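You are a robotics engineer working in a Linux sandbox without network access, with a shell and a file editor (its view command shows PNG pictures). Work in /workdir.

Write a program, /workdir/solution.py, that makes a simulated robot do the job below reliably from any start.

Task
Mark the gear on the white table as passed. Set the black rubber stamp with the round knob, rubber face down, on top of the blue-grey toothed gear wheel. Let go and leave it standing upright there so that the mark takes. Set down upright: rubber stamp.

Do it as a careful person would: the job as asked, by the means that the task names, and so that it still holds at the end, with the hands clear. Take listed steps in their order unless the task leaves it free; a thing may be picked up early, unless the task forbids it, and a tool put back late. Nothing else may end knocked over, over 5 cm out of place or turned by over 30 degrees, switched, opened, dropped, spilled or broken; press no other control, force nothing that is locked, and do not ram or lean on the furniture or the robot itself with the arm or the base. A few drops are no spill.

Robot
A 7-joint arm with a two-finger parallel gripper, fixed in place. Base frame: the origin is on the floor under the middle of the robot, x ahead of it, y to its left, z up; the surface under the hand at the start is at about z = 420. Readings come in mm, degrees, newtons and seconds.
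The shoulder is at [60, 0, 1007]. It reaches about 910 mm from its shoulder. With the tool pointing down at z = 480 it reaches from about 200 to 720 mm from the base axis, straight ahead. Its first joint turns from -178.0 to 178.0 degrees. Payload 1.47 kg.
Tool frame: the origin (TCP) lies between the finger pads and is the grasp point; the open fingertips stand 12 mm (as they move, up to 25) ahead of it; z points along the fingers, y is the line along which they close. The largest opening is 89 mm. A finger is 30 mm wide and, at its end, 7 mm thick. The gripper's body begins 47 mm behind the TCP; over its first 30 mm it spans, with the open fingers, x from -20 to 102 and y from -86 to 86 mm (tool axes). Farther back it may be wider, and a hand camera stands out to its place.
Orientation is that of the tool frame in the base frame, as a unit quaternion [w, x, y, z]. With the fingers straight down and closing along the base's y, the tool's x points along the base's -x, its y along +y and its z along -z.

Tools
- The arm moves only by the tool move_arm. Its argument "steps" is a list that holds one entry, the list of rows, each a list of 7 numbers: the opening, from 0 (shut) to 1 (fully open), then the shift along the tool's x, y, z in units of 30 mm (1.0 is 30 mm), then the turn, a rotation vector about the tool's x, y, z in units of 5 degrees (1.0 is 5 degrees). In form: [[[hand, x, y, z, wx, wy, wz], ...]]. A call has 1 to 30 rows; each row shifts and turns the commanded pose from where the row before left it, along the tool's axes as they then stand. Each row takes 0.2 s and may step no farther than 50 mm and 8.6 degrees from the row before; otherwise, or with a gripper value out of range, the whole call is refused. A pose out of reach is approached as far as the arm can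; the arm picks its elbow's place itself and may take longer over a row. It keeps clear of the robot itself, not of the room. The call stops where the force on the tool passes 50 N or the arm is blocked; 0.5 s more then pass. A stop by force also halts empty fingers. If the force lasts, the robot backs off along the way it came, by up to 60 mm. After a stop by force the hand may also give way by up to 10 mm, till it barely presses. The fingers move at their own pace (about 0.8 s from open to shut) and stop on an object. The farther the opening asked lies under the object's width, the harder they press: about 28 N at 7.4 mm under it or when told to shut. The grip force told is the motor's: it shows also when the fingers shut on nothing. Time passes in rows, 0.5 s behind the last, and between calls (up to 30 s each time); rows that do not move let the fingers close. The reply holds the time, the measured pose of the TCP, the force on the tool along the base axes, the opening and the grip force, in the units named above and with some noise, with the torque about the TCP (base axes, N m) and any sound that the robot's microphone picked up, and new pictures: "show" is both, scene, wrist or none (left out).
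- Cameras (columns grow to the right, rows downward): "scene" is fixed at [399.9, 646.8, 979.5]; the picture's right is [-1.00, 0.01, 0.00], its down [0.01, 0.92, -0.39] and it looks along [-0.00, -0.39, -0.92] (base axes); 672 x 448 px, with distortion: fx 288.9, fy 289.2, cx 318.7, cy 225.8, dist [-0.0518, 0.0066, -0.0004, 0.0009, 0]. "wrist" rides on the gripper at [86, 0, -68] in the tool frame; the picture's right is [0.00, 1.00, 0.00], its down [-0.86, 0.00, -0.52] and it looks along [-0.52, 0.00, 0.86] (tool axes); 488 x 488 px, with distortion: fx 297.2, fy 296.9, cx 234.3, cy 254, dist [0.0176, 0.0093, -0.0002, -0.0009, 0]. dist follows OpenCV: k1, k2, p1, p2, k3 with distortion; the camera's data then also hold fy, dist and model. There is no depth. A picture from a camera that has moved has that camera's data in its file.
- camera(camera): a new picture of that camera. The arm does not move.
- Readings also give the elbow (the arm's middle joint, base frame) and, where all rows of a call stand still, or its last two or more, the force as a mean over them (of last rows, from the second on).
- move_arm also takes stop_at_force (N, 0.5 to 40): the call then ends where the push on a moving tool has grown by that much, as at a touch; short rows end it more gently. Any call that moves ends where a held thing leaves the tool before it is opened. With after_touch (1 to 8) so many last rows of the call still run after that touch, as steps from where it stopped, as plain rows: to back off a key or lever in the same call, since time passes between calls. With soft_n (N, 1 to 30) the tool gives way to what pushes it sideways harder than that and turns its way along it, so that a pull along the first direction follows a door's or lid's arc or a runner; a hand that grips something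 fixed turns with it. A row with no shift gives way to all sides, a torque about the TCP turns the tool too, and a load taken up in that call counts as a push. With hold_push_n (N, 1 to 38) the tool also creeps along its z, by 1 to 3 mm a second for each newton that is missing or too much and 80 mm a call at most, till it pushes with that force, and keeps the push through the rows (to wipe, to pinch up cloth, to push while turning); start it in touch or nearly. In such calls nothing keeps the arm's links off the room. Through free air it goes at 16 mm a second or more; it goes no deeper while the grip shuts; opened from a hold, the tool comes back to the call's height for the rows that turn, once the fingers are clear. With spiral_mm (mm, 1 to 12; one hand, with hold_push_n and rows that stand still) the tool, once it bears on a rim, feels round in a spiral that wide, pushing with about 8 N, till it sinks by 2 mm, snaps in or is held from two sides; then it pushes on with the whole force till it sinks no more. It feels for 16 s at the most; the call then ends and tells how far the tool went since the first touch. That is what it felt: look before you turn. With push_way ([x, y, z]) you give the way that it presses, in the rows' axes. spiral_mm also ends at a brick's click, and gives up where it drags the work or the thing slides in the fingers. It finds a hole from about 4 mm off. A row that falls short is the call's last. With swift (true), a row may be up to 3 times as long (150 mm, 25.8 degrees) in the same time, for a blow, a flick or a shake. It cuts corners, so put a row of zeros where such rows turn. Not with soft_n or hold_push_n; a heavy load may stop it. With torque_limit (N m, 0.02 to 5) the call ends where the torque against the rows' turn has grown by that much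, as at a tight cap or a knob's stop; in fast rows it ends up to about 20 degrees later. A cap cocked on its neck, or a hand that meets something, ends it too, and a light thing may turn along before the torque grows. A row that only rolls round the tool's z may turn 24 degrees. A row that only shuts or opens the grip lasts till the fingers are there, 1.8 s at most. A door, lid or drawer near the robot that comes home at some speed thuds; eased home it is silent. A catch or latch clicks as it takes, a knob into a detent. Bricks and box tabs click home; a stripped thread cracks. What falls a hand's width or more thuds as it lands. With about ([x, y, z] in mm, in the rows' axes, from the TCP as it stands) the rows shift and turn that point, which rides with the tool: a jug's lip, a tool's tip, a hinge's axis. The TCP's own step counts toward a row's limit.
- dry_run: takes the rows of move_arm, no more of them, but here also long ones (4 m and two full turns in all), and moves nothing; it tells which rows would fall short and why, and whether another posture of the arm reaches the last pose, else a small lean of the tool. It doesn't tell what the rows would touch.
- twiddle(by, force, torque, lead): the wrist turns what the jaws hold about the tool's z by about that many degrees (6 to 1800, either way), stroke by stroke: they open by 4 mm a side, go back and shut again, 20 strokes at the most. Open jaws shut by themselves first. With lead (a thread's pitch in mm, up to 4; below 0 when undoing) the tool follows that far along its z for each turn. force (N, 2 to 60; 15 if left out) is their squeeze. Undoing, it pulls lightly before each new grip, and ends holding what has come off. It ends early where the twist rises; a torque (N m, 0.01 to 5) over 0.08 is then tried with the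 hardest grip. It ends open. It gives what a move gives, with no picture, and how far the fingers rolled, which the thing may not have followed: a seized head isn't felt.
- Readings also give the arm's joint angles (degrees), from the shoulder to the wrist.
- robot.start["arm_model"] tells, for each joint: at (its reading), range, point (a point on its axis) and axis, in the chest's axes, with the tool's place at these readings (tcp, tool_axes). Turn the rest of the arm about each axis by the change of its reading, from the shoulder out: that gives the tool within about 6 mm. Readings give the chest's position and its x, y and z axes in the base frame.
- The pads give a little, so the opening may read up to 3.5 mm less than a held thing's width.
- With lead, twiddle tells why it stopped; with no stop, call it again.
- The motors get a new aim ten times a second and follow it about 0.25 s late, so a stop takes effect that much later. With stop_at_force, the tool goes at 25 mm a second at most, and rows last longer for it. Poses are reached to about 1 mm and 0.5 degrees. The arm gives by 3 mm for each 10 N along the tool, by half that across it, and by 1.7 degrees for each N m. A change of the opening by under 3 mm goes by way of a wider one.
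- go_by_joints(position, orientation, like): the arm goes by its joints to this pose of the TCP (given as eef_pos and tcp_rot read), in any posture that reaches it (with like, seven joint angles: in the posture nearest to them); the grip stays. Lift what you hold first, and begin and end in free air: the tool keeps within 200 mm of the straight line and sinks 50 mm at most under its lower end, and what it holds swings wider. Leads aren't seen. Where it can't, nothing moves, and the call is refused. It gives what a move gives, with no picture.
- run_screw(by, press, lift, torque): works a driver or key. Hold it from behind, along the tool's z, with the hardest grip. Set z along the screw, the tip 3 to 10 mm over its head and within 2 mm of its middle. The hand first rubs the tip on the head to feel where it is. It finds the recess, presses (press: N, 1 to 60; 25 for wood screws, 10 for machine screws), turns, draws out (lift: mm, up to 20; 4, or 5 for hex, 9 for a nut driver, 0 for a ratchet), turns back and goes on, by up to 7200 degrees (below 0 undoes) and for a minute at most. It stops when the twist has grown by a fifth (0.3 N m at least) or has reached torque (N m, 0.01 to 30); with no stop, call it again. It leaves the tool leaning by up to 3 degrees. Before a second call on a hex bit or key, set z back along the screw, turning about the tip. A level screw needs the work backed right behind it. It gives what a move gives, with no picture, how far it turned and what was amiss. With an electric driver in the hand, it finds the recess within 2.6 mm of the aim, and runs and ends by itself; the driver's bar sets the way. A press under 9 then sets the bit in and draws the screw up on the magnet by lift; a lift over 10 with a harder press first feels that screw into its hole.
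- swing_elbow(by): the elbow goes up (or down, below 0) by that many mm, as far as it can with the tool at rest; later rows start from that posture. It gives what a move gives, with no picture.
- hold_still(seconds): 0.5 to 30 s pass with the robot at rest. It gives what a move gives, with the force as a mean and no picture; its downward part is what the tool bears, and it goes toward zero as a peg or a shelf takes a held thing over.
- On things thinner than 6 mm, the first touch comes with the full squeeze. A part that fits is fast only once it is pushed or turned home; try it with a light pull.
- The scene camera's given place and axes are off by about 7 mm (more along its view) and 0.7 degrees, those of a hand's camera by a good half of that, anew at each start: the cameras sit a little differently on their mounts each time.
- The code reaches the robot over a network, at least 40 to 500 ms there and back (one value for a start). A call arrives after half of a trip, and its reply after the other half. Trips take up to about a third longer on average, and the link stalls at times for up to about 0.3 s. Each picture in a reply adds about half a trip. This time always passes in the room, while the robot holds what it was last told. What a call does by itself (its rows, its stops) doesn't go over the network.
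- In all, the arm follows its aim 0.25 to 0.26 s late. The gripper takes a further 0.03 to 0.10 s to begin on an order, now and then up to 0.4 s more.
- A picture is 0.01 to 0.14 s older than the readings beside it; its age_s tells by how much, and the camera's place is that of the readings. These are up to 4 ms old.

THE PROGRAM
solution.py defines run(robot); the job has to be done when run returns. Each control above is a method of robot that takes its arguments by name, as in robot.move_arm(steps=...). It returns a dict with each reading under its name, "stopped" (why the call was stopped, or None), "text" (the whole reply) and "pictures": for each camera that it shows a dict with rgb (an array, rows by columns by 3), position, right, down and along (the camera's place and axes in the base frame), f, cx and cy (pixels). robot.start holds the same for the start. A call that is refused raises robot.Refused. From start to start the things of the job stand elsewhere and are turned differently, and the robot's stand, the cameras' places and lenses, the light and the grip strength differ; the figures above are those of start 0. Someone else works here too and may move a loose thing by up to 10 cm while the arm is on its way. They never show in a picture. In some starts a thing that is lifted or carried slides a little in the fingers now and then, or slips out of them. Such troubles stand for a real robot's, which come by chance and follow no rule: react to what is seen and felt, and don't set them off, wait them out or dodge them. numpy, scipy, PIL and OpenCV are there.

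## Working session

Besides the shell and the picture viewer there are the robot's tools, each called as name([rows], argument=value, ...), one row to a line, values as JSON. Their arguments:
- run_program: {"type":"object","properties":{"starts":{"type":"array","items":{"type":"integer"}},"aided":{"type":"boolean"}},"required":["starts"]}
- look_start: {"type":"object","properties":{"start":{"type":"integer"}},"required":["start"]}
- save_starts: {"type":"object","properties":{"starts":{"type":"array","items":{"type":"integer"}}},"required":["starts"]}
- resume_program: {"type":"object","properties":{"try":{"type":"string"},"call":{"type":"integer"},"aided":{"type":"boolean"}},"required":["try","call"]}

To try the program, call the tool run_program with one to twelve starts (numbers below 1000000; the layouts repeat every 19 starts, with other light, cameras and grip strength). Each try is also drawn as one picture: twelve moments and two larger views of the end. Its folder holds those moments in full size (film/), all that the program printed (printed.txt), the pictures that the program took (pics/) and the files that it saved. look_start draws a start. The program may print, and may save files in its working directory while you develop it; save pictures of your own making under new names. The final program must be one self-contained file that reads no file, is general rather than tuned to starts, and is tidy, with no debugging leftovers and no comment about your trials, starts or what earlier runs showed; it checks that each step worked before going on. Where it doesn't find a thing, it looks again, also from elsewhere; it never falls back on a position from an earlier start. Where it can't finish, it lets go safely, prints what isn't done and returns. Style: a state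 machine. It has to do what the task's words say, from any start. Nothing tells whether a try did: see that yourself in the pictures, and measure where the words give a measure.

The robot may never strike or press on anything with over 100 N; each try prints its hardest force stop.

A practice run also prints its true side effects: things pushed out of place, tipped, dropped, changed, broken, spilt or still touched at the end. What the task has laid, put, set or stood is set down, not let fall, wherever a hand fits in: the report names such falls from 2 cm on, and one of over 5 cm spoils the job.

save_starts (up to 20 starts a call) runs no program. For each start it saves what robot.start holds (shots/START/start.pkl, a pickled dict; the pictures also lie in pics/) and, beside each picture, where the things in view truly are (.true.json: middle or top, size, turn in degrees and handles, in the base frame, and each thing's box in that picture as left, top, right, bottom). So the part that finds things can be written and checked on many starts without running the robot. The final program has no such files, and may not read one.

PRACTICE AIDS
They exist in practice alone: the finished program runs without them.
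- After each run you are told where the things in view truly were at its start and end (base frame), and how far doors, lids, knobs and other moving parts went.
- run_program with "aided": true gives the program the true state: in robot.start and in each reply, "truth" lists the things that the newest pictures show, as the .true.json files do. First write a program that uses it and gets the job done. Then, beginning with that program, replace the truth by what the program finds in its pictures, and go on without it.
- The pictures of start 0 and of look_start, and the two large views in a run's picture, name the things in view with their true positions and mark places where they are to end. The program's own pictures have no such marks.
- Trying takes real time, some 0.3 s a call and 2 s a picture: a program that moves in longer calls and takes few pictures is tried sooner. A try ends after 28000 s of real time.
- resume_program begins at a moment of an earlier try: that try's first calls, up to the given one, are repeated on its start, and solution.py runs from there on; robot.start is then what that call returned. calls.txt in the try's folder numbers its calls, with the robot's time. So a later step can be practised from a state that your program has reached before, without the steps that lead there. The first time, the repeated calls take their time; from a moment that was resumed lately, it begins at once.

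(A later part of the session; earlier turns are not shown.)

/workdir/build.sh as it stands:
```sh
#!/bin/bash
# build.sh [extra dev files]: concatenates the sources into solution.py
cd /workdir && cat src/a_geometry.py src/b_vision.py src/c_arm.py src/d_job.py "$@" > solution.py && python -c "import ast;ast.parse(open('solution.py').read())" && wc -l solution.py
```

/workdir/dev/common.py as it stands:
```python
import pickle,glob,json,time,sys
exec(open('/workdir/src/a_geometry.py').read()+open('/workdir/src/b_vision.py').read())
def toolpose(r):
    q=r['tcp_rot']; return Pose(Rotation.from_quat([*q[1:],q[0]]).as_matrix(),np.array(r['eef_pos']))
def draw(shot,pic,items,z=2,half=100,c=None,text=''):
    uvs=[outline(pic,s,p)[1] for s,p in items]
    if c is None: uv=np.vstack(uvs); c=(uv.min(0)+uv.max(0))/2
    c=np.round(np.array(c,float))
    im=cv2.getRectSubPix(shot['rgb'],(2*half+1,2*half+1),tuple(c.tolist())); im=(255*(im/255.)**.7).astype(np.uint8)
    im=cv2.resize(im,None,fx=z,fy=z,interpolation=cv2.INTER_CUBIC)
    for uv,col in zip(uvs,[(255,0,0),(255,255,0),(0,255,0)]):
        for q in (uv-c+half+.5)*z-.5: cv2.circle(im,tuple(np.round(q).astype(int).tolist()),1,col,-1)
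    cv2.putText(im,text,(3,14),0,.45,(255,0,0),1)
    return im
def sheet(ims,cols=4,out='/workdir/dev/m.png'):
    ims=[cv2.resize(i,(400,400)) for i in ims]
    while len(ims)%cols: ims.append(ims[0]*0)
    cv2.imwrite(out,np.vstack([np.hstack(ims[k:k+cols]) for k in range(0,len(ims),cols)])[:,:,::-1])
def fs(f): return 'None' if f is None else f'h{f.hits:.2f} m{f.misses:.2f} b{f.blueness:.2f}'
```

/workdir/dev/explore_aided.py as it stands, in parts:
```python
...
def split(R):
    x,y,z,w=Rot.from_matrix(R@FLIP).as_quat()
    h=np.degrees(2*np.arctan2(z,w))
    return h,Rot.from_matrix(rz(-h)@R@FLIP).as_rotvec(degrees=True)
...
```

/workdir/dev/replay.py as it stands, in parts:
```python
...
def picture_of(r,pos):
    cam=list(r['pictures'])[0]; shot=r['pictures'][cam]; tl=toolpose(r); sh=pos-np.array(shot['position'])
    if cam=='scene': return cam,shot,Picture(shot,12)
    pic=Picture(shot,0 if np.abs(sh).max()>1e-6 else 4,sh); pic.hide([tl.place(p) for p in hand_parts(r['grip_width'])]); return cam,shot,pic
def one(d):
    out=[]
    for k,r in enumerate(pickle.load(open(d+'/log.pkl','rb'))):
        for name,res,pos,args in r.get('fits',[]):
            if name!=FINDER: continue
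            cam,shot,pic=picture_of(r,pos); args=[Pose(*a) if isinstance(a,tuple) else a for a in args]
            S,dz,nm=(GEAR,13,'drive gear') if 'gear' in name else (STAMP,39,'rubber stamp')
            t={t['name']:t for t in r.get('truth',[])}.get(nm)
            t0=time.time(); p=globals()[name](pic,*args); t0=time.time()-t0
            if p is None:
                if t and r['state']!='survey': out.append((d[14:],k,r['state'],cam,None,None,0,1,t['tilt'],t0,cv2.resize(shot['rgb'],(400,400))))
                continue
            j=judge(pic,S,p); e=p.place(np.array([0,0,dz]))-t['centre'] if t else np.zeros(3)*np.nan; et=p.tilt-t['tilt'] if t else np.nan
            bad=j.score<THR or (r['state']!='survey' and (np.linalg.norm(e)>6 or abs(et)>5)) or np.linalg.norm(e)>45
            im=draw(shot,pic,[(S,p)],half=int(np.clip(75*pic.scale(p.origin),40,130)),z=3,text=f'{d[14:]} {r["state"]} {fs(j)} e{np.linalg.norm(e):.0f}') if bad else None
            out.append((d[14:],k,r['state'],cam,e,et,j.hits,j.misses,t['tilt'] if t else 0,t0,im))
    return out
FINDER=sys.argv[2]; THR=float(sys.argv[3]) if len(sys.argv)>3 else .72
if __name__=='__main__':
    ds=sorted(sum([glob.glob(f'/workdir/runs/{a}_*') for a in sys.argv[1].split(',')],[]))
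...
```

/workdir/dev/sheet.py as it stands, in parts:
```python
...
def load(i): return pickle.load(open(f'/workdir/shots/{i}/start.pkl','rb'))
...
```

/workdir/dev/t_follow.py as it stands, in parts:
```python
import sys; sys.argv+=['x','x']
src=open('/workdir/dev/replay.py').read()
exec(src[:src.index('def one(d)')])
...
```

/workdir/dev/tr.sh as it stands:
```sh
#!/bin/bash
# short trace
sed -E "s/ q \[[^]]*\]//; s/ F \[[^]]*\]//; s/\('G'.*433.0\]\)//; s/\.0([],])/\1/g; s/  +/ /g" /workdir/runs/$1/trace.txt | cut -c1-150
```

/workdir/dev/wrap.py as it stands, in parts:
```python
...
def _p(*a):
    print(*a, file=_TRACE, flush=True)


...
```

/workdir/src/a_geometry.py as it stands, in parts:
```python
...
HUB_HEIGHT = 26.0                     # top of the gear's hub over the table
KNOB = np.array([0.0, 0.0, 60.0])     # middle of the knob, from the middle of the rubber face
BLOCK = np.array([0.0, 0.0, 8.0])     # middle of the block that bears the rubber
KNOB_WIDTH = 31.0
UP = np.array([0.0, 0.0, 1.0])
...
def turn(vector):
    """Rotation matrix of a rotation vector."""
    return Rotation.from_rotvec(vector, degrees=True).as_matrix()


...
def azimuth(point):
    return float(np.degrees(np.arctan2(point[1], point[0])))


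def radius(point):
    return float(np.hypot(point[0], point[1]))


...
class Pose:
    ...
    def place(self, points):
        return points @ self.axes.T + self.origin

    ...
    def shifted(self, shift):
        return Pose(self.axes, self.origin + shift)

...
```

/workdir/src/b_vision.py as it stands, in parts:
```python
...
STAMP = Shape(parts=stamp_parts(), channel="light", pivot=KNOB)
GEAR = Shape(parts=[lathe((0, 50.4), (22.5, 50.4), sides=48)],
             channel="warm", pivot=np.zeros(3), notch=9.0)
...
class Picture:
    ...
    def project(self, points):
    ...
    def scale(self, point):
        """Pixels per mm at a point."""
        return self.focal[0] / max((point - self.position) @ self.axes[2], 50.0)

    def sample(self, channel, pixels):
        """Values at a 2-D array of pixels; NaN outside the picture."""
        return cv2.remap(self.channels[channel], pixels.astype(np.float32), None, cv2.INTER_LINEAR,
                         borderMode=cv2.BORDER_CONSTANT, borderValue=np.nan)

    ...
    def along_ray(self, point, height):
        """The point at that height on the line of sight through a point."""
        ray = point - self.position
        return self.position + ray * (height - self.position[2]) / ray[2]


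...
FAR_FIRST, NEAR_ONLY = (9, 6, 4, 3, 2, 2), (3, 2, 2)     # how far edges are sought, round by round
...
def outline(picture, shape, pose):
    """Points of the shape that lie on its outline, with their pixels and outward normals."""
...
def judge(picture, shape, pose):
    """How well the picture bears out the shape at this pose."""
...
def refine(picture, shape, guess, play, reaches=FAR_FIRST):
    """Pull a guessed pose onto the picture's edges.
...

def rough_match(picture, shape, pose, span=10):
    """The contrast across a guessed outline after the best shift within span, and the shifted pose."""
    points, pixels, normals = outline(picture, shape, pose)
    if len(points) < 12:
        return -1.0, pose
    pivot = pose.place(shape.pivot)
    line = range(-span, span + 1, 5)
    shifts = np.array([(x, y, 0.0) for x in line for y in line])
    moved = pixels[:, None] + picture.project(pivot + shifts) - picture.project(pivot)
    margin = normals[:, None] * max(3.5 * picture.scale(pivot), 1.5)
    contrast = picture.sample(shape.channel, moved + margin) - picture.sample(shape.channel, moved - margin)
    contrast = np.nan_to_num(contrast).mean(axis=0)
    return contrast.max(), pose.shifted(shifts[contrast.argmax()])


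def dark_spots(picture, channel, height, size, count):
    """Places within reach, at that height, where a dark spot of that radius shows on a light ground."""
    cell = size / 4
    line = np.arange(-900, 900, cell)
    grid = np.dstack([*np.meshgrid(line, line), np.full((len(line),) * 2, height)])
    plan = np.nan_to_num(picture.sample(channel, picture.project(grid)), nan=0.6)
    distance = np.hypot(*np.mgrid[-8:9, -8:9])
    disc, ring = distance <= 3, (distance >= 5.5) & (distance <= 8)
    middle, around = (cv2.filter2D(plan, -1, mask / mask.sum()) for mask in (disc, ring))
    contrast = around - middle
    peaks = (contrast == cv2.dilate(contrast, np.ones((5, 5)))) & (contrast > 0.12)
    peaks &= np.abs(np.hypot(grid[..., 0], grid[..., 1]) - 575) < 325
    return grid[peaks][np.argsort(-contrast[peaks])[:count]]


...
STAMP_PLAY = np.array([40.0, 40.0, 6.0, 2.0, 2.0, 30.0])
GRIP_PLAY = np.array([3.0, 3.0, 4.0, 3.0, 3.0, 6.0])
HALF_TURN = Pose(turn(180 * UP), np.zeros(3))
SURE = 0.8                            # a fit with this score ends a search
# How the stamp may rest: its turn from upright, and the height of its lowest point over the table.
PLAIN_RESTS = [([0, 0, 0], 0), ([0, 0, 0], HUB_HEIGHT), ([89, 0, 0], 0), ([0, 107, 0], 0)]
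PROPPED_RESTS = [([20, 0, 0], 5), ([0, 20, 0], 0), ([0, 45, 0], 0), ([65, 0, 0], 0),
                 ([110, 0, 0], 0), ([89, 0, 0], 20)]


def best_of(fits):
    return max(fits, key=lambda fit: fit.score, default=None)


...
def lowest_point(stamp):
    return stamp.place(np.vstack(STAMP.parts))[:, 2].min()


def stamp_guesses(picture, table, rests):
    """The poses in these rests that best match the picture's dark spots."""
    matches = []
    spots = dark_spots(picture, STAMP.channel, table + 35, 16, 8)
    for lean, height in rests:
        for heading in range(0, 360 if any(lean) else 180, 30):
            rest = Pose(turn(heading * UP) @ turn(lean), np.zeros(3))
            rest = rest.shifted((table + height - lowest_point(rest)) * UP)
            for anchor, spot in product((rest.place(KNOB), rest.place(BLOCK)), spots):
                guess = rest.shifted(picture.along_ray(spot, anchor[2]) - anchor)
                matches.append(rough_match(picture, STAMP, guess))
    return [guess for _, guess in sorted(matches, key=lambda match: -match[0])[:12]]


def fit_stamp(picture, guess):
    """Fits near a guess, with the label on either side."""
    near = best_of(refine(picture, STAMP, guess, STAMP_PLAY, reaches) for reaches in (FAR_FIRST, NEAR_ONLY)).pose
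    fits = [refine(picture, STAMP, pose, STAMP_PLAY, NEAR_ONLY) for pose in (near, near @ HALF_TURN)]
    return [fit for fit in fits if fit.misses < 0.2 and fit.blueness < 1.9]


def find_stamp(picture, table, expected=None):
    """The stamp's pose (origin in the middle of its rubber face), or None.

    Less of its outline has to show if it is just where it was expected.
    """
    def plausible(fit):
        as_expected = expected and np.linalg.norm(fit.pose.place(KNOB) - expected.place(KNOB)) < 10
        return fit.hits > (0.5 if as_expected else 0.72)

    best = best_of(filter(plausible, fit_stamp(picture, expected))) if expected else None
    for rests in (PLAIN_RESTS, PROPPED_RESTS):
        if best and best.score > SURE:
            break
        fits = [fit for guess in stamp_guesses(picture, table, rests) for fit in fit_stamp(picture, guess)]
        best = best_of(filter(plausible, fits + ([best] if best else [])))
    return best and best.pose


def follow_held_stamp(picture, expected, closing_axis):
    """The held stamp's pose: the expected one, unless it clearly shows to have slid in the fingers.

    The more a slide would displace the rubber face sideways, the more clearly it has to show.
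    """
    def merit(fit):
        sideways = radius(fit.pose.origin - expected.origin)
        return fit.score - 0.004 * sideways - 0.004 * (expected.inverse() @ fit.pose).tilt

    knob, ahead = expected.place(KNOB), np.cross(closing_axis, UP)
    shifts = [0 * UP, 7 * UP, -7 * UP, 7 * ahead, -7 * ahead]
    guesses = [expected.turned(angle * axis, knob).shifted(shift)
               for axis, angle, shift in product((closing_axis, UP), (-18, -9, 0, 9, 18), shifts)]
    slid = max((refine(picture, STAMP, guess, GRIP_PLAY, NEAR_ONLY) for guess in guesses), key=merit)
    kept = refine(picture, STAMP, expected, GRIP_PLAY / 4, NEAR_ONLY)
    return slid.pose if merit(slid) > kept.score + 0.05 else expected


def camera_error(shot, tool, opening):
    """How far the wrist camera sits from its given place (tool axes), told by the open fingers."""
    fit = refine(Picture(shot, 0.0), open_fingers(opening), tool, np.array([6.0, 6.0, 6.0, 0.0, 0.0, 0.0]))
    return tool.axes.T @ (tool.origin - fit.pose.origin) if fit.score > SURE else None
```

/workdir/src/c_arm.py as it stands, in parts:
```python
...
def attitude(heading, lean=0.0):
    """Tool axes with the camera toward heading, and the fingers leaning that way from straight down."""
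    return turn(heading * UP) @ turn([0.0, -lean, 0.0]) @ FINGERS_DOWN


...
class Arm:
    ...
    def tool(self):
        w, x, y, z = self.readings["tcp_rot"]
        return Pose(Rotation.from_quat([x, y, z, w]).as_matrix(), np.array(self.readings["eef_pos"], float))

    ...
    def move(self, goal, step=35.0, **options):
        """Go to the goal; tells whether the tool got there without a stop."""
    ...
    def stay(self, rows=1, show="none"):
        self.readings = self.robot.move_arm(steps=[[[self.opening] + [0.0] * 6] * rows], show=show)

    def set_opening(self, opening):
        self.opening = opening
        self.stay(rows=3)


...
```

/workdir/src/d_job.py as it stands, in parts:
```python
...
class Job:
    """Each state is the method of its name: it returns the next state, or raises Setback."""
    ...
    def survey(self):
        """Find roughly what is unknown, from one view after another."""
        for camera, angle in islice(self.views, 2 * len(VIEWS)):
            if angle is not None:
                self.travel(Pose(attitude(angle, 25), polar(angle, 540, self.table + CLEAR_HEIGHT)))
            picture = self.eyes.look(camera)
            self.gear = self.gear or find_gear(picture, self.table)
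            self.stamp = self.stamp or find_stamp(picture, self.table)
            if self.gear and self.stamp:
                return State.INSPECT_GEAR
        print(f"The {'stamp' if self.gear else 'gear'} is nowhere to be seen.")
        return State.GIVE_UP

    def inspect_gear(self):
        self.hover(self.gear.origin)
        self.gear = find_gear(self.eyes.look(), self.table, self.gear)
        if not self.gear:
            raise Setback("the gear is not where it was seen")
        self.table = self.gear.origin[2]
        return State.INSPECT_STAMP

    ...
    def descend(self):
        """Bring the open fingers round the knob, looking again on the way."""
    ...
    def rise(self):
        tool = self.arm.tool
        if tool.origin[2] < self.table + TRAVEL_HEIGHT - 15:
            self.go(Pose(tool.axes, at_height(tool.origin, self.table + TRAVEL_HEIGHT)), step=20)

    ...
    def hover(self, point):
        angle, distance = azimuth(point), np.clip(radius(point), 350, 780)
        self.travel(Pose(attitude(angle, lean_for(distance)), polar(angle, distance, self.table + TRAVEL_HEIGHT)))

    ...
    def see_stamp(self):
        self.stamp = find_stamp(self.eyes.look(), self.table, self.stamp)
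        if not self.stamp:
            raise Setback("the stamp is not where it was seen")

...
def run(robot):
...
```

View /workdir/dev/m.png

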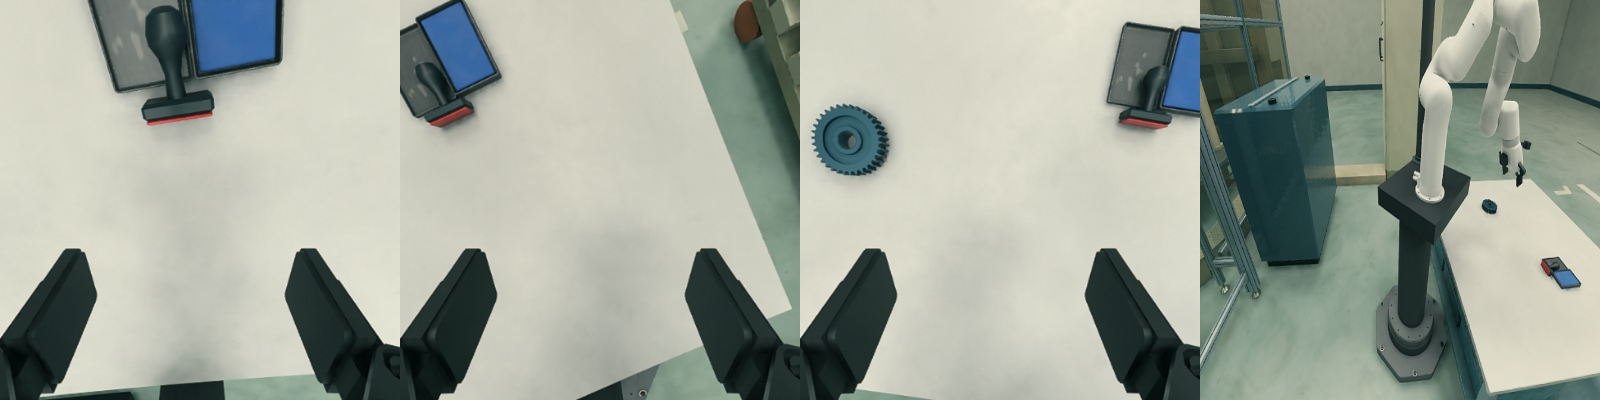

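```bash
cd /workdir && export OMP_NUM_THREADS=1 && cat > dev/grips.py <<'EOF'
import pickle,glob,sys,numpy as np
from scipy.spatial.transform import Rotation as Ro
for d in sorted(sum([glob.glob(f'/workdir/runs/{a}_*') for a in sys.argv[1:]],[])):
    L=pickle.load(open(d+'/log.pkl','rb')); out=[]
    for k,r in enumerate(L):
        if r['state']=='grip' and r['gripper_force']>8 and r['grip_width']>8:
            s={t['name']:t for t in r['truth']}['rubber stamp']; q=r['tcp_rot']; R=Ro.from_quat([*q[1:],q[0]]).as_matrix()
            lean=np.degrees(np.arccos(min(1,-R[2,2]))); res='ok'; t0=r['clock']
            for r2 in L[k+1:]:
                if r2['grip_width']>45: res='ok%.0f'%(r2['clock']-t0); break
                if r2['gripper_force']<8 or r2['grip_width']<8: res='SLIP:%s%.0f'%(r2['state'][:4],r2['clock']-t0); break
            out.append('t%d/l%d %s'%(s['tilt'],lean,res))
    if len(out)>2 or 'SLIP' in ''.join(out): print(d[14:],round(max(r['gripper_force'] for r in L)),' | '.join(out))
EOF
python dev/grips.py 008 009 011 012; python - <<'EOF'
import pickle
L=pickle.load(open('/workdir/runs/012_start53/log.pkl','rb'))
for r in L:
    if r.get('stopped') and 'limit' in r['stopped']: print(r['text'])
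EOF
cat > dev/t_one.py <<'EOF'
import sys; sys.argv+=['x','x','.7']
src=open('/workdir/dev/replay.py').read()
exec(src[:src.index('def one(d)')])
d='/workdir/runs/012_start57'
L=pickle.load(open(d+'/log.pkl','rb'))
ims=[]
for k,r in enumerate(L):
    for name,res,pos,args in r.get('fits',[]):
        if name!='find_stamp' or k<20 or len(ims)>=8 or 'scene' in r['pictures']: continue
        cam,shot,pic=picture_of(r,pos)
        ax=turn(134*UP)@turn([85,0,0])
        if ax[0,2]<0: ax=turn(134*UP)@turn([-85,0,0])
        true=Pose(ax,np.array([595,449,438.])-ax[:,2]*39)
        uv=pic.project(true.origin)
        if not(0<uv[0]<488 and 0<uv[1]<488): continue
        fits=[refine(pic,STAMP,p,STAMP_PLAY,NEAR_ONLY) for p in (true,true@HALF_TURN)]
        print(k,r['state'],[fs(f) for f in fits], [(f.pose.origin-true.origin).round() for f in fits])
        ims.append(draw(shot,pic,[(STAMP,best_of(fits).pose)],half=80,z=3))
sheet(ims)
EOF
python dev/t_one.py
```

```text
009_start21 28 t0/l0 SLIP:carr7 | t0/l0 ok12
009_start22 28 t0/l18 SLIP:lift1 | t0/l19 ok12
011_start44 20 t0/l14 SLIP:carr8 | t89/l18 ok12 | t89/l0 ok12 | t89/l51 SLIP:lift1 | t89/l49 ok13 | t0/l14 ok16
011_start45 21 t0/l0 SLIP:carr6 | t0/l1 ok20
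011_start58 28 t0/l12 SLIP:carr6 | t0/l8 ok17
012_start52 28 t0/l16 ok8 | t89/l25 ok13 | t0/l15 ok15
012_start53 24 t0/l0 ok7 | t89/l49 SLIP:lift2 | t89/l49 SLIP:lift2 | t89/l50 SLIP:lift2 | t89/l49 SLIP:lift2 | t89/l49 SLIP:lift2 | t89/l49 ok13 | t0/l0 SLIP:carr3 | t0/l0 ok16
012_start54 28 t0/l17 SLIP:lift7 | t89/l0 ok120
012_start55 26 t0/l13 SLIP:lift5 | t0/l20 SLIP:lift2 | t0/l21 ok25
012_start59 28 t0/l0 ok8 | t89/l4 ok12 | t89/l0 ok12 | t89/l53 ok14 | t0/l0 ok14
012_start61 29 t1/l1 ok8 | t108/l0 ok13 | t108/l25 SLIP:set_6 | t89/l0 SLIP:lift1 | t89/l0 ok9 | t89/l0 ok10 | t89/l0 ok95
012_start63 28 t0/l13 ok10 | t89/l51 ok14 | t0/l14 ok16
012_start64 24 t0/l0 ok7 | t108/l59 ok13 | t0/l0 ok13
clock: 266.3
eef_pos: [485.7, 297.4, 528.6]
tcp_rot: [0.002, 0.961, 0.276, -0.001]
contact_force: [0.1, -0.1, 0.4]
ft_torque: [-0.02, 0.03, -0.03]
grip_width: 31.0
gripper_force: 0.1
joint angles: [47.4, 65.0, -9.8, 100.6, 30.9, 17.3, -18.7]
elbow: [260.5, 203.0, 1083.8]
joints allow a turn about the tool's z of: [210.0, -220.0]
chest position: [0.0, 0.0, 1007.0]
chest axes: [[1.0, 0.0, 0.0], [0.0, 1.0, 0.0], [0.0, 0.0, 1.0]]
stops so far: 1, the hardest at 50 N
stopped in row 3: the force on the tool passed its limit at 50 N (the readings are from after the stop); the commanded pose is now the measured one
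21 inspect_stamp ['h0.73 m0.01 b1.37', 'h0.72 m0.01 b1.36'] [array([-0.,  1., -0.]), array([-0.,  0.,  1.])]
25 survey ['h0.68 m0.01 b1.27', 'h0.54 m0.01 b1.35'] [array([-0., -1.,  1.]), array([-0., -0., -1.])]
27 survey ['h0.51 m0.01 b1.28', 'h0.36 m0.01 b1.36'] [array([-2.,  1.,  3.]), array([-2.,  1.,  3.])]
32 inspect_stamp ['h0.67 m0.00 b1.54', 'h0.89 m0.00 b1.47'] [array([ 1.,  1., -1.]), array([1., 1., 1.])]
44 survey ['h0.70 m0.01 b1.29', 'h0.54 m0.01 b1.34'] [array([-1., -1.,  0.]), array([-0., -1., -0.])]
46 survey ['h0.51 m0.01 b1.29', 'h0.38 m0.01 b1.38'] [array([-2.,  1.,  3.]), array([-1.,  1.,  2.])]
51 inspect_stamp ['h0.69 m0.00 b1.50', 'h0.90 m0.00 b1.46'] [array([ 1.,  1., -1.]), array([ 1.,  1., -0.])]
63 survey ['h0.69 m0.01 b1.28', 'h0.54 m0.01 b1.34'] [array([-1., -2.,  0.]), array([-0., -1., -1.])]
```

View /workdir/dev/m.png

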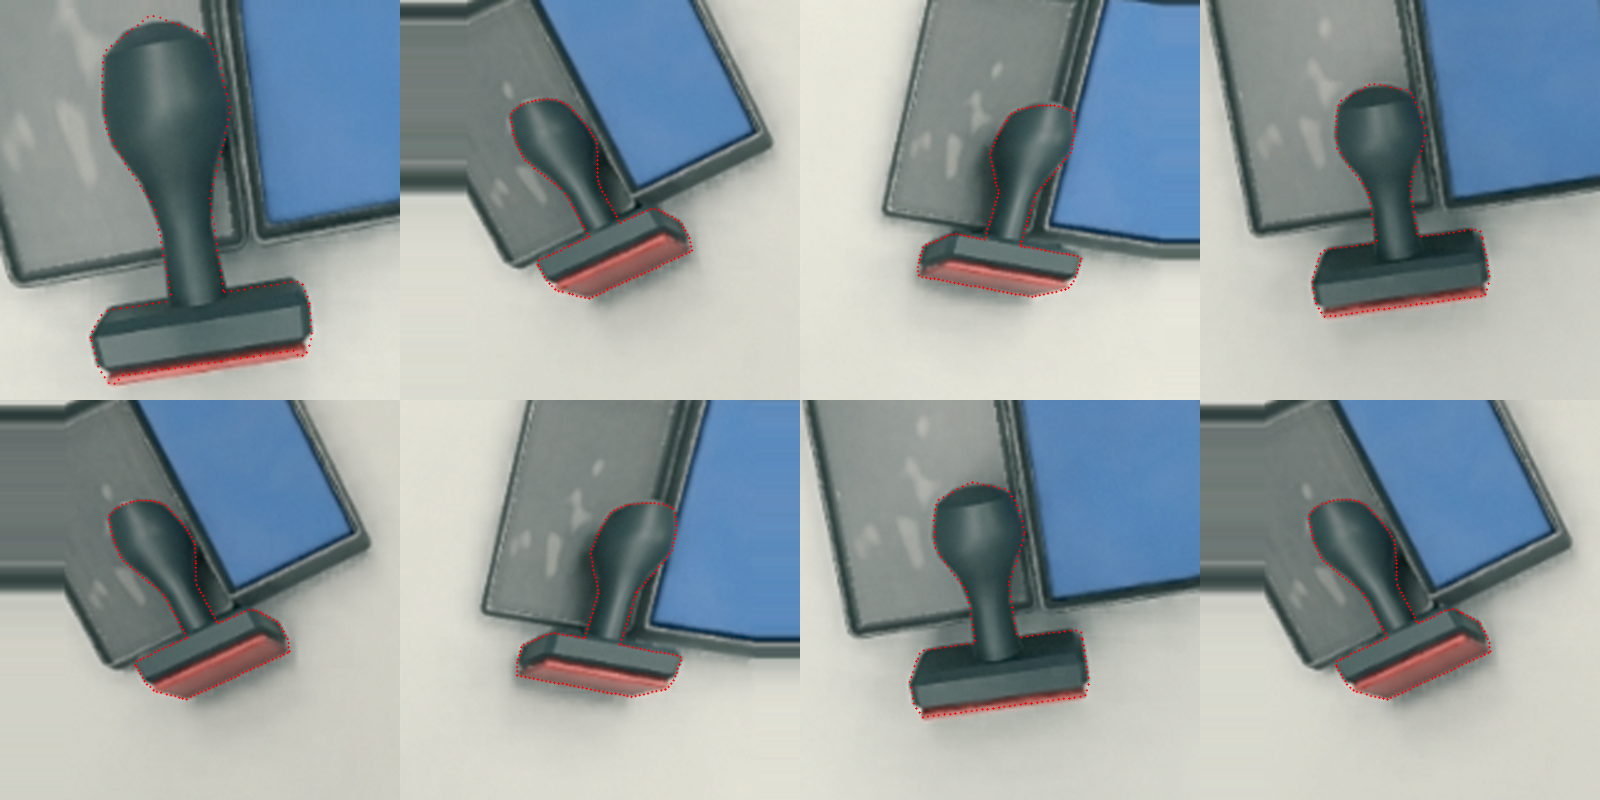

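```bash
cd /workdir && head -30 runs/012_start53/calls.txt | cut -c1-150; cat > dev/exp_swing.py <<'EOF'


def _dev_run(robot):
    job = Job(robot); arm = job.arm
    job.survey(); job.inspect_gear()
    for trial, under in enumerate((1.5,)):
        job.hover(job.stamp.place(KNOB)); job.see_stamp()
        knob = job.stamp.place(KNOB)
        tw = (azimuth(job.stamp.origin - knob) - azimuth(knob) + 90) % 180 - 90
        job.grip_axes = attitude(azimuth(knob) + tw, 0)
        job.descend()
        arm.set_opening(0.0); w0 = arm.width
        for ask in (26, 28, 29, 30, 30.5, 31, 31.5, 32, 33):
            arm.set_opening(ask / 89); _p('ASK', ask, 'w0', w0, arm.width, arm.readings['gripper_force'])
        arm.set_opening(0.0); w0 = arm.width
        arm.set_opening((w0 - under) / 89)
        for k in range(6):
            arm.move(arm.tool.shifted(13 * UP), step=6)
        arm.stay(rows=5, show='both')
        arm.move(arm.tool.shifted(-35 * UP), step=2, stop_at_force=3)
        arm.set_opening(1.0); job.rise(); arm.stay(show='wrist')
EOF
./build.sh dev/wrap.py dev/exp_swing.py
```

```text
1 0.8 s move_arm
2 4.9 s move_arm
3 10.8 s move_arm
4 12.4 s move_arm
5 15.9 s move_arm
6 16.9 s move_arm
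7 17.2 s dry_run
8 18.2 s move_arm
9 21.2 s move_arm
10 22.1 s move_arm
11 25.3 s move_arm
12 26.2 s move_arm
13 28.3 s move_arm
14 30.1 s move_arm
15 30.3 s dry_run
16 30.6 s dry_run
17 30.8 s dry_run
18 31.9 s move_arm
19 33.8 s move_arm
20 35.8 s move_arm
21 36.9 s move_arm
22 38.2 s move_arm
23 40.1 s move_arm
24 42.0 s move_arm
25 43.0 s move_arm
26 46.4 s dry_run
27 49.7 s move_arm
28 52.7 s move_arm
29 53.6 s move_arm
30 56.8 s move_arm
946 solution.py
```

resume_program(try="012_start53", call=23, aided=true)

```text
start 53: the program ran to its end; ended at 104 s after 34 calls; force stops 0; side effects: stamp tipped; picture: runs/013_start53/film.png
truly, at the start (base frame, mm): rubber stamp middle [491.0, 278.0, 459.0], turned -155.0 degrees; drive gear middle [219.0, 578.0, 433.0], turned -80.0 degrees; ink pad middle [545.0, 375.0, 428.0], turned 45.0 degrees
truly, at the end (base frame, mm): rubber stamp middle [482.0, 290.0, 436.0], turned -163.0 degrees; drive gear middle [219.0, 578.0, 433.0], turned -80.0 degrees; ink pad middle [545.0, 375.0, 428.0], turned 45.0 degrees
```

```bash
cd /workdir && dev/tr.sh 013_start53 | tail -36
```

```text
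 find_stamp [480.6 294.1 431.5] yaw -163 tilt 88.8 h0.83 m0.02 b1.23 0.0s 
 63.6 6 n [488 275 452] w 88.7 0.2 ('S', [480, 297, 436], -163, 89) 
 64.6 1 w [487 275 452] w 88.7 0.0 ('S', [480, 297, 436], -163, 89) 
 find_stamp [479.8 297.8 435.7] yaw 16 tilt 88.3 h0.83 m0.12 b1.19 3.1s 
 69.8 3 n [488 275 452] w 31.6 22.5 ('S', [480, 298, 436], -162, 89) 
 71.1 3 n [487 275 452] w 31.6 14.1 ('S', [480, 298, 436], -162, 89) 
ASK 26 w0 31.6 31.6 14.1
 72.5 3 n [487 275 452] w 31.6 9.4 ('S', [480, 298, 436], -162, 89) 
ASK 28 w0 31.6 31.6 9.4
 73.8 3 n [488 275 452] w 31.6 7.6 ('S', [480, 298, 436], -162, 89) 
ASK 29 w0 31.6 31.6 7.6
 75.1 3 n [488 275 452] w 31.6 2.9 ('S', [480, 298, 436], -162, 89) 
ASK 30 w0 31.6 31.6 2.9
 76.4 3 n [488 275 452] w 31.6 2.6 ('S', [480, 298, 436], -162, 89) 
ASK 30.5 w0 31.6 31.6 2.6
 77.8 3 n [487 275 452] w 31.6 2.5 ('S', [480, 298, 436], -162, 89) 
ASK 31 w0 31.6 31.6 2.5
 79.1 3 n [488 275 452] w 31.6 0.6 ('S', [480, 298, 436], -162, 89) 
ASK 31.5 w0 31.6 31.6 0.6
 80.4 3 n [488 275 452] w 31.6 0.1 ('S', [480, 298, 436], -162, 89) 
ASK 32 w0 31.6 31.6 0.1
 81.8 3 n [487 275 452] w 32.7 0.1 ('S', [480, 298, 436], -162, 89) 
ASK 33 w0 31.6 32.7 0.1
 83.3 3 n [487 275 452] w 31.5 23.4 ('S', [480, 298, 436], -162, 89) 
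 84.6 3 n [487 275 452] w 31.5 3.5 ('S', [480, 298, 436], -162, 89) 
 85.9 3 n [487 275 465] w 31.5 3.8 ('S', [480, 297, 443], -163, 76) 
 87.3 3 n [486 275 478] w 31.8 0.1 ('S', [483, 288, 441], -163, 81) 
 88.5 3 n [487 275 483] w 28.9 0.1 ('S', [482, 290, 436], -163, 89) stopped in row 3: the held thing left the tool; the commande 
 89.8 3 n [487 276 495] w 28.9 0.0 ('S', [482, 290, 436], -163, 89) 
 91.1 3 n [486 276 508] w 28.9 0.0 ('S', [482, 290, 436], -163, 89) 
 92.4 3 n [486 276 521] w 28.9 0.1 ('S', [482, 290, 436], -163, 89) 
 94.2 5 b [486 276 521] w 28.9 0.1 ('S', [482, 290, 436], -163, 89) 
 98.8 18 n [487 276 487] w 28.9 0.1 ('S', [482, 290, 436], -163, 89) 
 100.7 3 n [487 275 488] w 88.6 0.0 ('S', [482, 290, 436], -163, 89) 
 102.7 6 n [487 276 599] w 88.6 0.0 ('S', [482, 290, 436], -163, 89) 
 103.7 1 w [487 276 599] w 88.6 0.1 ('S', [482, 290, 436], -163, 89) 
```

```bash
cd /workdir && export OMP_NUM_THREADS=1 && cat > dev/mkset.py <<'EOF'
"""Collects pictures with the true stamp centre: toppled ones, and a sample of upright ones."""
import sys; runs=sys.argv[1]; sys.argv+=['x','x']
src=open('/workdir/dev/replay.py').read()
exec(src[:src.index('def one(d)')])
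out=[]; rng=np.random.default_rng(0)
for d in sorted(sum([glob.glob(f'/workdir/runs/{a}_*') for a in runs.split(',')],[])):
    seen=[]
    for k,r in enumerate(pickle.load(open(d+'/log.pkl','rb'))):
        for name,res,pos,args in r.get('fits',[]):
            if name!='find_stamp' or r['state'] in('descend',): continue
            t={t['name']:t for t in r.get('truth',[])}.get('rubber stamp')
            cam,shot,pic=picture_of(r,pos)
            c=np.array(t['centre']) if t else None
            if t:
                uv=pic.project(c+np.array([[0,0,0],[30,0,0],[-30,0,0],[0,30,0],[0,-30,0.]]))
                vis=np.isfinite(pic.sample('light',uv[None])[0]); 
            if not t or c[2]<400 or not vis.any(): kind='absent'
            elif not vis.all(): continue
            else: kind='toppled' if t['tilt']>8 else 'upright'
            key=np.concatenate([pos,c if t else [0,0,0]])
            if any(np.abs(key-s).max()<15 for s in seen): continue
            seen.append(key)
            if kind=='upright' and rng.random()>.25: continue
            out.append(dict(id=f'{d[14:]}:{k}',kind=kind,cam=cam,r={x:r[x] for x in('pictures','tcp_rot','eef_pos','grip_width')},pos=pos,centre=c,tilt=t and t['tilt']))
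pickle.dump(out,open('/workdir/dev/set.pkl','wb'))
from collections import Counter; print(Counter((o['kind'],o['cam']) for o in out))
EOF
python dev/mkset.py 008,009,010,011,012
cat > dev/t_fresh.py <<'EOF'
import sys; kinds=sys.argv[1].split(','); sys.argv+=['x','x']
src=open('/workdir/dev/replay.py').read()
exec(src[:src.index('def one(d)')])
def one(o):
    cam,shot,pic=picture_of(o['r'],o['pos']); t=time.time(); p=find_stamp(pic,420.); t=time.time()-t
    e=None if p is None or o['centre'] is None else np.linalg.norm(p.place(39*UP)-o['centre'])
    ok=(p is None) if o['kind']=='absent' else (e is not None and e<(12 if cam=='wrist' else 35) and abs(p.tilt-o['tilt'])<15)
    im=None
    if not ok:
        c=pic.project(p.origin if o['kind']=='absent' else o['centre'].astype(float))
        im=draw(shot,pic,[(STAMP,p)] if p else [],c=c,half=int(np.clip(100*pic.scale(p.origin if o['kind']=='absent' else o['centre']),40,130)),z=3,text=o['id']+(' '+fs(judge(pic,STAMP,p)) if p else ''))
    return o['id'],o['kind'],cam,ok,p is not None,e,t,im
if __name__=='__main__':
    S=[o for o in pickle.load(open('/workdir/dev/set.pkl','rb')) if o['kind'] in kinds]
    with Pool(4) as P: res=P.map(one,S,1)
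    for k in sorted({r[1:3] for r in res}):
        v=[r for r in res if r[1:3]==k]; print(k,len(v),'ok',sum(r[3] for r in v),'wrong',sum(not r[3] and r[4] for r in v),'t %.1f'%np.mean([r[6] for r in v]))
    print([r[0] for r in res if not r[3]])
    ims=[r[7] for r in res if not r[3]]
    if ims: sheet(ims[:16])
EOF
python -c "import os;print(os.cpu_count())"; time python dev/t_fresh.py toppled,absent,upright
```

```text
Counter({('upright', 'wrist'): 37, ('toppled', 'wrist'): 34, ('absent', 'wrist'): 17, ('toppled', 'scene'): 2, ('absent', 'scene'): 1})
2
('absent', 'scene') 1 ok 1 wrong 0 t 5.7
('absent', 'wrist') 17 ok 17 wrong 0 t 6.3
('toppled', 'scene') 2 ok 1 wrong 1 t 4.7
('toppled', 'wrist') 34 ok 27 wrong 1 t 4.1
('upright', 'wrist') 37 ok 37 wrong 0 t 2.4
['012_start53:37', '012_start53:43', '012_start54:26', '012_start57:21', '012_start57:25', '012_start57:27', '012_start57:32', '012_start59:29']
real	1m29.403s
user	2m53.749s
sys	0m1.120s
```

View /workdir/dev/m.png

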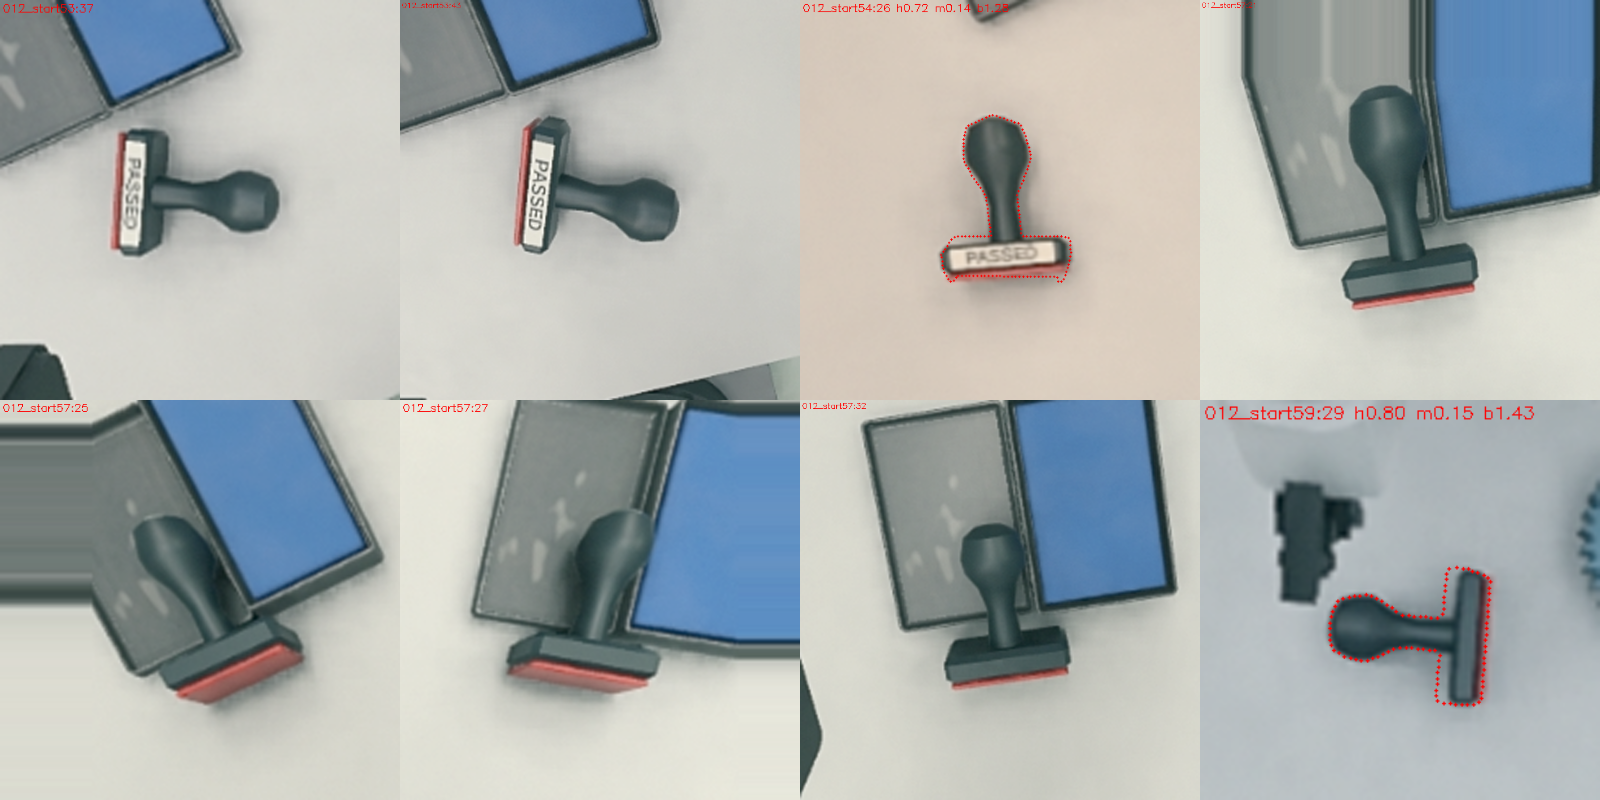

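```bash
cd /workdir && export OMP_NUM_THREADS=1 && cat > dev/t_one.py <<'EOF'
import sys; ids=sys.argv[1].split(','); sys.argv+=['x','.7']
src=open('/workdir/dev/replay.py').read()
exec(src[:src.index('def one(d)')])
for o in pickle.load(open('/workdir/dev/set.pkl','rb')):
    if o['id'] not in ids: continue
    cam,shot,pic=picture_of(o['r'],o['pos']); c=o['centre']
    print(o['id'],o['tilt'],'spots',[int(radius(pic.along_ray(s,c[2])-c)) for s in dark_spots(pic,'light',455,16,8)])
    for rests in (PLAIN_RESTS,):
        gs=stamp_guesses(pic,420.,rests); out=[]
        for g in gs:
            e=np.linalg.norm(g.place(39*UP)-c); out.append('%d/t%d'%(e,g.tilt))
            if e<16 and abs(g.tilt-o['tilt'])<10:
                near=best_of(refine(pic,STAMP,g,STAMP_PLAY,re) for re in (FAR_FIRST,NEAR_ONLY)).pose
                out[-1]+=str([fs(refine(pic,STAMP,p,STAMP_PLAY,NEAR_ONLY))[:11] for p in (near,near@HALF_TURN)])
        print('   ',*out)
EOF
python dev/t_one.py 012_start53:37,012_start53:43,012_start54:26,012_start57:21,012_start57:25,012_start57:27,012_start57:32,012_start59:29
```

```text
012_start53:37 89 spots [25, 168, 101, 17, 155, 149, 161, 79]
    50/t0 23/t0 50/t0 23/t0 8/t106 51/t0 13/t106 8/t106 12/t106 26/t0 50/t0 17/t106
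012_start53:43 89 spots [19, 103, 138, 150, 177, 464, 79, 74]
    9/t106 85/t0 49/t0 50/t0 90/t0 24/t0 12/t106 85/t0 91/t0 7/t89['h0.36 m0.40', 'h0.36 m0.41'] 85/t0 33/t0
012_start54:26 89 spots [24, 263, 96, 178, 128, 286, 264, 194]
    26/t0 6/t106 2/t89['h0.74 m0.16', 'h0.72 m0.16'] 26/t0 50/t0 27/t0 26/t0 51/t0 53/t0 9/t107 17/t106 52/t0
012_start57:21 85 spots [558, 575, 572, 588, 32, 516, 32, 19]
    50/t0 49/t0 47/t0 27/t0 29/t0 47/t0 54/t0 38/t0 30/t0 35/t0 37/t0 28/t0
012_start57:25 85 spots [536, 78, 20, 37, 40, 76, 438, 236]
    65/t0 30/t106 65/t0 40/t0 57/t106 65/t0 57/t89 7/t89['h0.35 m0.06', 'h0.34 m0.06'] 28/t107 60/t0 40/t0 56/t106
012_start57:27 85 spots [79, 92, 41, 32, 403, 473, 454, 480]
    29/t106 28/t106 81/t89 72/t89 63/t0 45/t0 399/t0 399/t0 19/t89 67/t106 84/t89 49/t0
012_start57:32 85 spots [33, 33, 92, 25, 75, 117, 85, 137]
    82/t0 82/t0 48/t0 47/t0 99/t0 28/t0 49/t0 102/t0 47/t0 52/t89 16/t106 6/t106
012_start59:29 89 spots [58, 19, 150, 181, 171, 155, 43, 282]
    60/t0 57/t0 56/t0 61/t0 69/t0 72/t0 68/t0 73/t0 27/t106 157/t0 18/t107 27/t106
```

```bash
cd /workdir && export OMP_NUM_THREADS=1 && cp src/b_vision.py dev/b_vision_v2.py && python - <<'EOF'
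p='src/b_vision.py'; s=open(p).read()
def rep(a,b):
    global s
    assert s.count(a)==1,a
    s=s.replace(a,b)
s=s.replace(s[s.index('def follow_held_stamp'):s.index('def camera_error')],'')
rep("GRIP_PLAY = np.array([3.0, 3.0, 4.0, 3.0, 3.0, 6.0])\n","")
rep('''PLAIN_RESTS = [([0, 0, 0], 0), ([0, 0, 0], HUB_HEIGHT), ([89, 0, 0], 0), ([0, 107, 0], 0)]
PROPPED_RESTS = [([20, 0, 0], 5), ([0, 20, 0], 0), ([0, 45, 0], 0), ([65, 0, 0], 0),
                 ([110, 0, 0], 0), ([89, 0, 0], 20)]
''','''RESTS = [([0, 0, 0], 0), ([0, 0, 0], HUB_HEIGHT), ([89, 0, 0], 0), ([0, 107, 0], 0), ([20, 0, 0], 5),
         ([0, 20, 0], 0), ([0, 45, 0], 0), ([65, 0, 0], 0), ([110, 0, 0], 0), ([89, 0, 0], 20)]
''')
rep(s[s.index('def stamp_guesses'):s.index('def fit_stamp')],'''def stamp_guesses(picture, spots, lean, height):
    """The poses with that lean and height of the lowest point that best match the dark spots."""
    matches = []
    for heading in range(0, 360 if any(lean) else 180, 15):
        rest = Pose(turn(heading * UP) @ turn(lean), np.zeros(3))
        rest = rest.shifted((height - lowest_point(rest)) * UP)
        for anchor, spot in product((rest.place(KNOB), rest.place(BLOCK)), spots):
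            guess = rest.shifted(picture.along_ray(spot, anchor[2]) - anchor)
            matches.append(rough_match(picture, STAMP, guess))
    return [guess for _, guess in sorted(matches, key=lambda match: -match[0])[:6]]


''')
rep('''    for rests in (PLAIN_RESTS, PROPPED_RESTS):
        if best and best.score > SURE:
            break
        fits = [fit for guess in stamp_guesses(picture, table, rests) for fit in fit_stamp(picture, guess)]
''','''    spots = dark_spots(picture, STAMP.channel, table + 35, 16, 10)
    for lean, height in RESTS:
        if best and best.score > SURE:
            break
        guesses = stamp_guesses(picture, spots, lean, table + height)
        fits = [fit for guess in guesses for fit in fit_stamp(picture, guess)]
''')
rep('''def rough_match(picture, shape, pose, span=10):''','''def rough_match(picture, shape, pose, span=20):''')
rep("line = range(-span, span + 1, 5)","line = range(-span, span + 1, 4)")
rep("span=25","span=24")
rep("contrast = np.nan_to_num(contrast).mean(axis=0)","contrast = np.minimum(np.nan_to_num(contrast), 0.25).mean(axis=0)")
open(p,'w').write(s)
EOF
time python dev/t_fresh.py toppled
```

```text
('toppled', 'scene') 2 ok 2 wrong 0 t 8.9
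('toppled', 'wrist') 34 ok 32 wrong 0 t 11.0
['012_start57:21', '012_start57:27']
real	1m43.062s
user	3m18.855s
sys	0m0.437s
```

```bash
cd /workdir && export OMP_NUM_THREADS=1 && cat > dev/prof.py <<'EOF'
import sys; sys.argv+=['x','x','.7']
src=open('/workdir/dev/replay.py').read()
exec(src[:src.index('def one(d)')])
import cProfile,pstats
o=[o for o in pickle.load(open('/workdir/dev/set.pkl','rb')) if o['kind']=='absent'][2]
cam,shot,pic=picture_of(o['r'],o['pos'])
cProfile.run('find_stamp(pic,420.)','/tmp/prof'); pstats.Stats('/tmp/prof').sort_stats('cumtime').print_stats(14)
EOF
python dev/prof.py | tail -20 | cut -c1-150; python dev/t_one.py x 2>/dev/null | head -1
```

```text
   Ordered by: cumulative time
   List reduced from 178 to 14 due to restriction <14>

   ncalls  tottime  percall  cumtime  percall filename:lineno(function)
        1    0.000    0.000   10.427   10.427 {built-in method builtins.exec}
        1    0.000    0.000   10.427   10.427 <string>:1(<module>)
        1    0.002    0.002   10.427   10.427 <string>:389(find_stamp)
       10    0.022    0.002    8.219    0.822 <string>:370(stamp_guesses)
     4320    1.787    0.000    8.154    0.002 <string>:309(rough_match)
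     5460    2.639    0.000    6.243    0.001 <string>:212(outline)
       60    0.001    0.000    2.170    0.036 <string>:382(fit_stamp)
      240    0.097    0.000    2.167    0.009 <string>:278(refine)
    47701    1.274    0.000    1.881    0.000 <string>:161(project)
23290/19870    0.006    0.000    1.278    0.000 {built-in method builtins.max}
       70    0.000    0.000    1.274    0.018 <string>:351(best_of)
      180    0.001    0.000    1.273    0.007 <string>:384(<genexpr>)
   409718    0.991    0.000    0.991    0.000 {method 'reduce' of 'numpy.ufunc' objects}
   200880    0.075    0.000    0.811    0.000 {method 'max' of 'numpy.ndarray' objects}
```

```bash
cd /workdir && export OMP_NUM_THREADS=1 && python - <<'EOF'
p='src/b_vision.py'; s=open(p).read()
def rep(a,b):
    global s
    assert s.count(a)==1,a
    s=s.replace(a,b)
rep(s[s.index('def rough_match'):s.index('def dark_spots')],'''NEAR_SHIFTS = np.array([(x, y, 0) for x, y in product(range(-40, 41, 4), repeat=2) if np.hypot(x, y) <= 40])


def rough_match(picture, shape, pose):
    """The contrast across a guessed outline after the best shift along the table, and the shifted pose."""
    points, pixels, normals = (column[::3] for column in outline(picture, shape, pose))
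    if len(points) < 6:
        return -1.0, pose
    slopes = picture.project(pose.place(points)[:, None] + np.eye(3)) - pixels[:, None]
    moved = pixels[:, None] + NEAR_SHIFTS @ slopes
    margin = normals[:, None] * max(3.5 * picture.scale(pose.place(shape.pivot)), 1.5)
    contrast = picture.sample(shape.channel, moved + margin) - picture.sample(shape.channel, moved - margin)
    contrast = np.minimum(np.nan_to_num(contrast), 0.25).mean(axis=0)
    return contrast.max(), pose.shifted(NEAR_SHIFTS[contrast.argmax()])


''')
rep("rough_match(picture, GEAR, guess, span=24)[1]","rough_match(picture, GEAR, guess)[1]")
rep('''        for anchor, spot in product((rest.place(KNOB), rest.place(BLOCK)), spots):
            guess = rest.shifted(picture.along_ray(spot, anchor[2]) - anchor)
            matches.append(rough_match(picture, STAMP, guess))
''','''        middle = rest.place(MIDDLE)
        matches += [rough_match(picture, STAMP, rest.shifted(picture.along_ray(spot, middle[2]) - middle))
                    for spot in spots]
''')
rep("np.ones((5, 5))","np.ones((11, 11))")
rep("table + 35, 16, 10)","table + 35, 16, 8)")
open(p,'w').write(s)
p='src/a_geometry.py'; s=open(p).read()
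rep("BLOCK = np.array([0.0, 0.0, 8.0])     # middle of the block that bears the rubber\n","MIDDLE = np.array([0.0, 0.0, 39.0])   # middle of the whole stamp\n")
open(p,'w').write(s)
EOF
time python dev/t_fresh.py toppled,absent,upright
```

```text
('absent', 'scene') 1 ok 1 wrong 0 t 7.2
('absent', 'wrist') 17 ok 17 wrong 0 t 8.7
('toppled', 'scene') 2 ok 2 wrong 0 t 4.5
('toppled', 'wrist') 34 ok 32 wrong 1 t 4.9
('upright', 'wrist') 37 ok 37 wrong 0 t 1.1
['012_start54:26', '012_start57:27']
real	1m34.212s
user	3m5.303s
sys	0m0.811s
```

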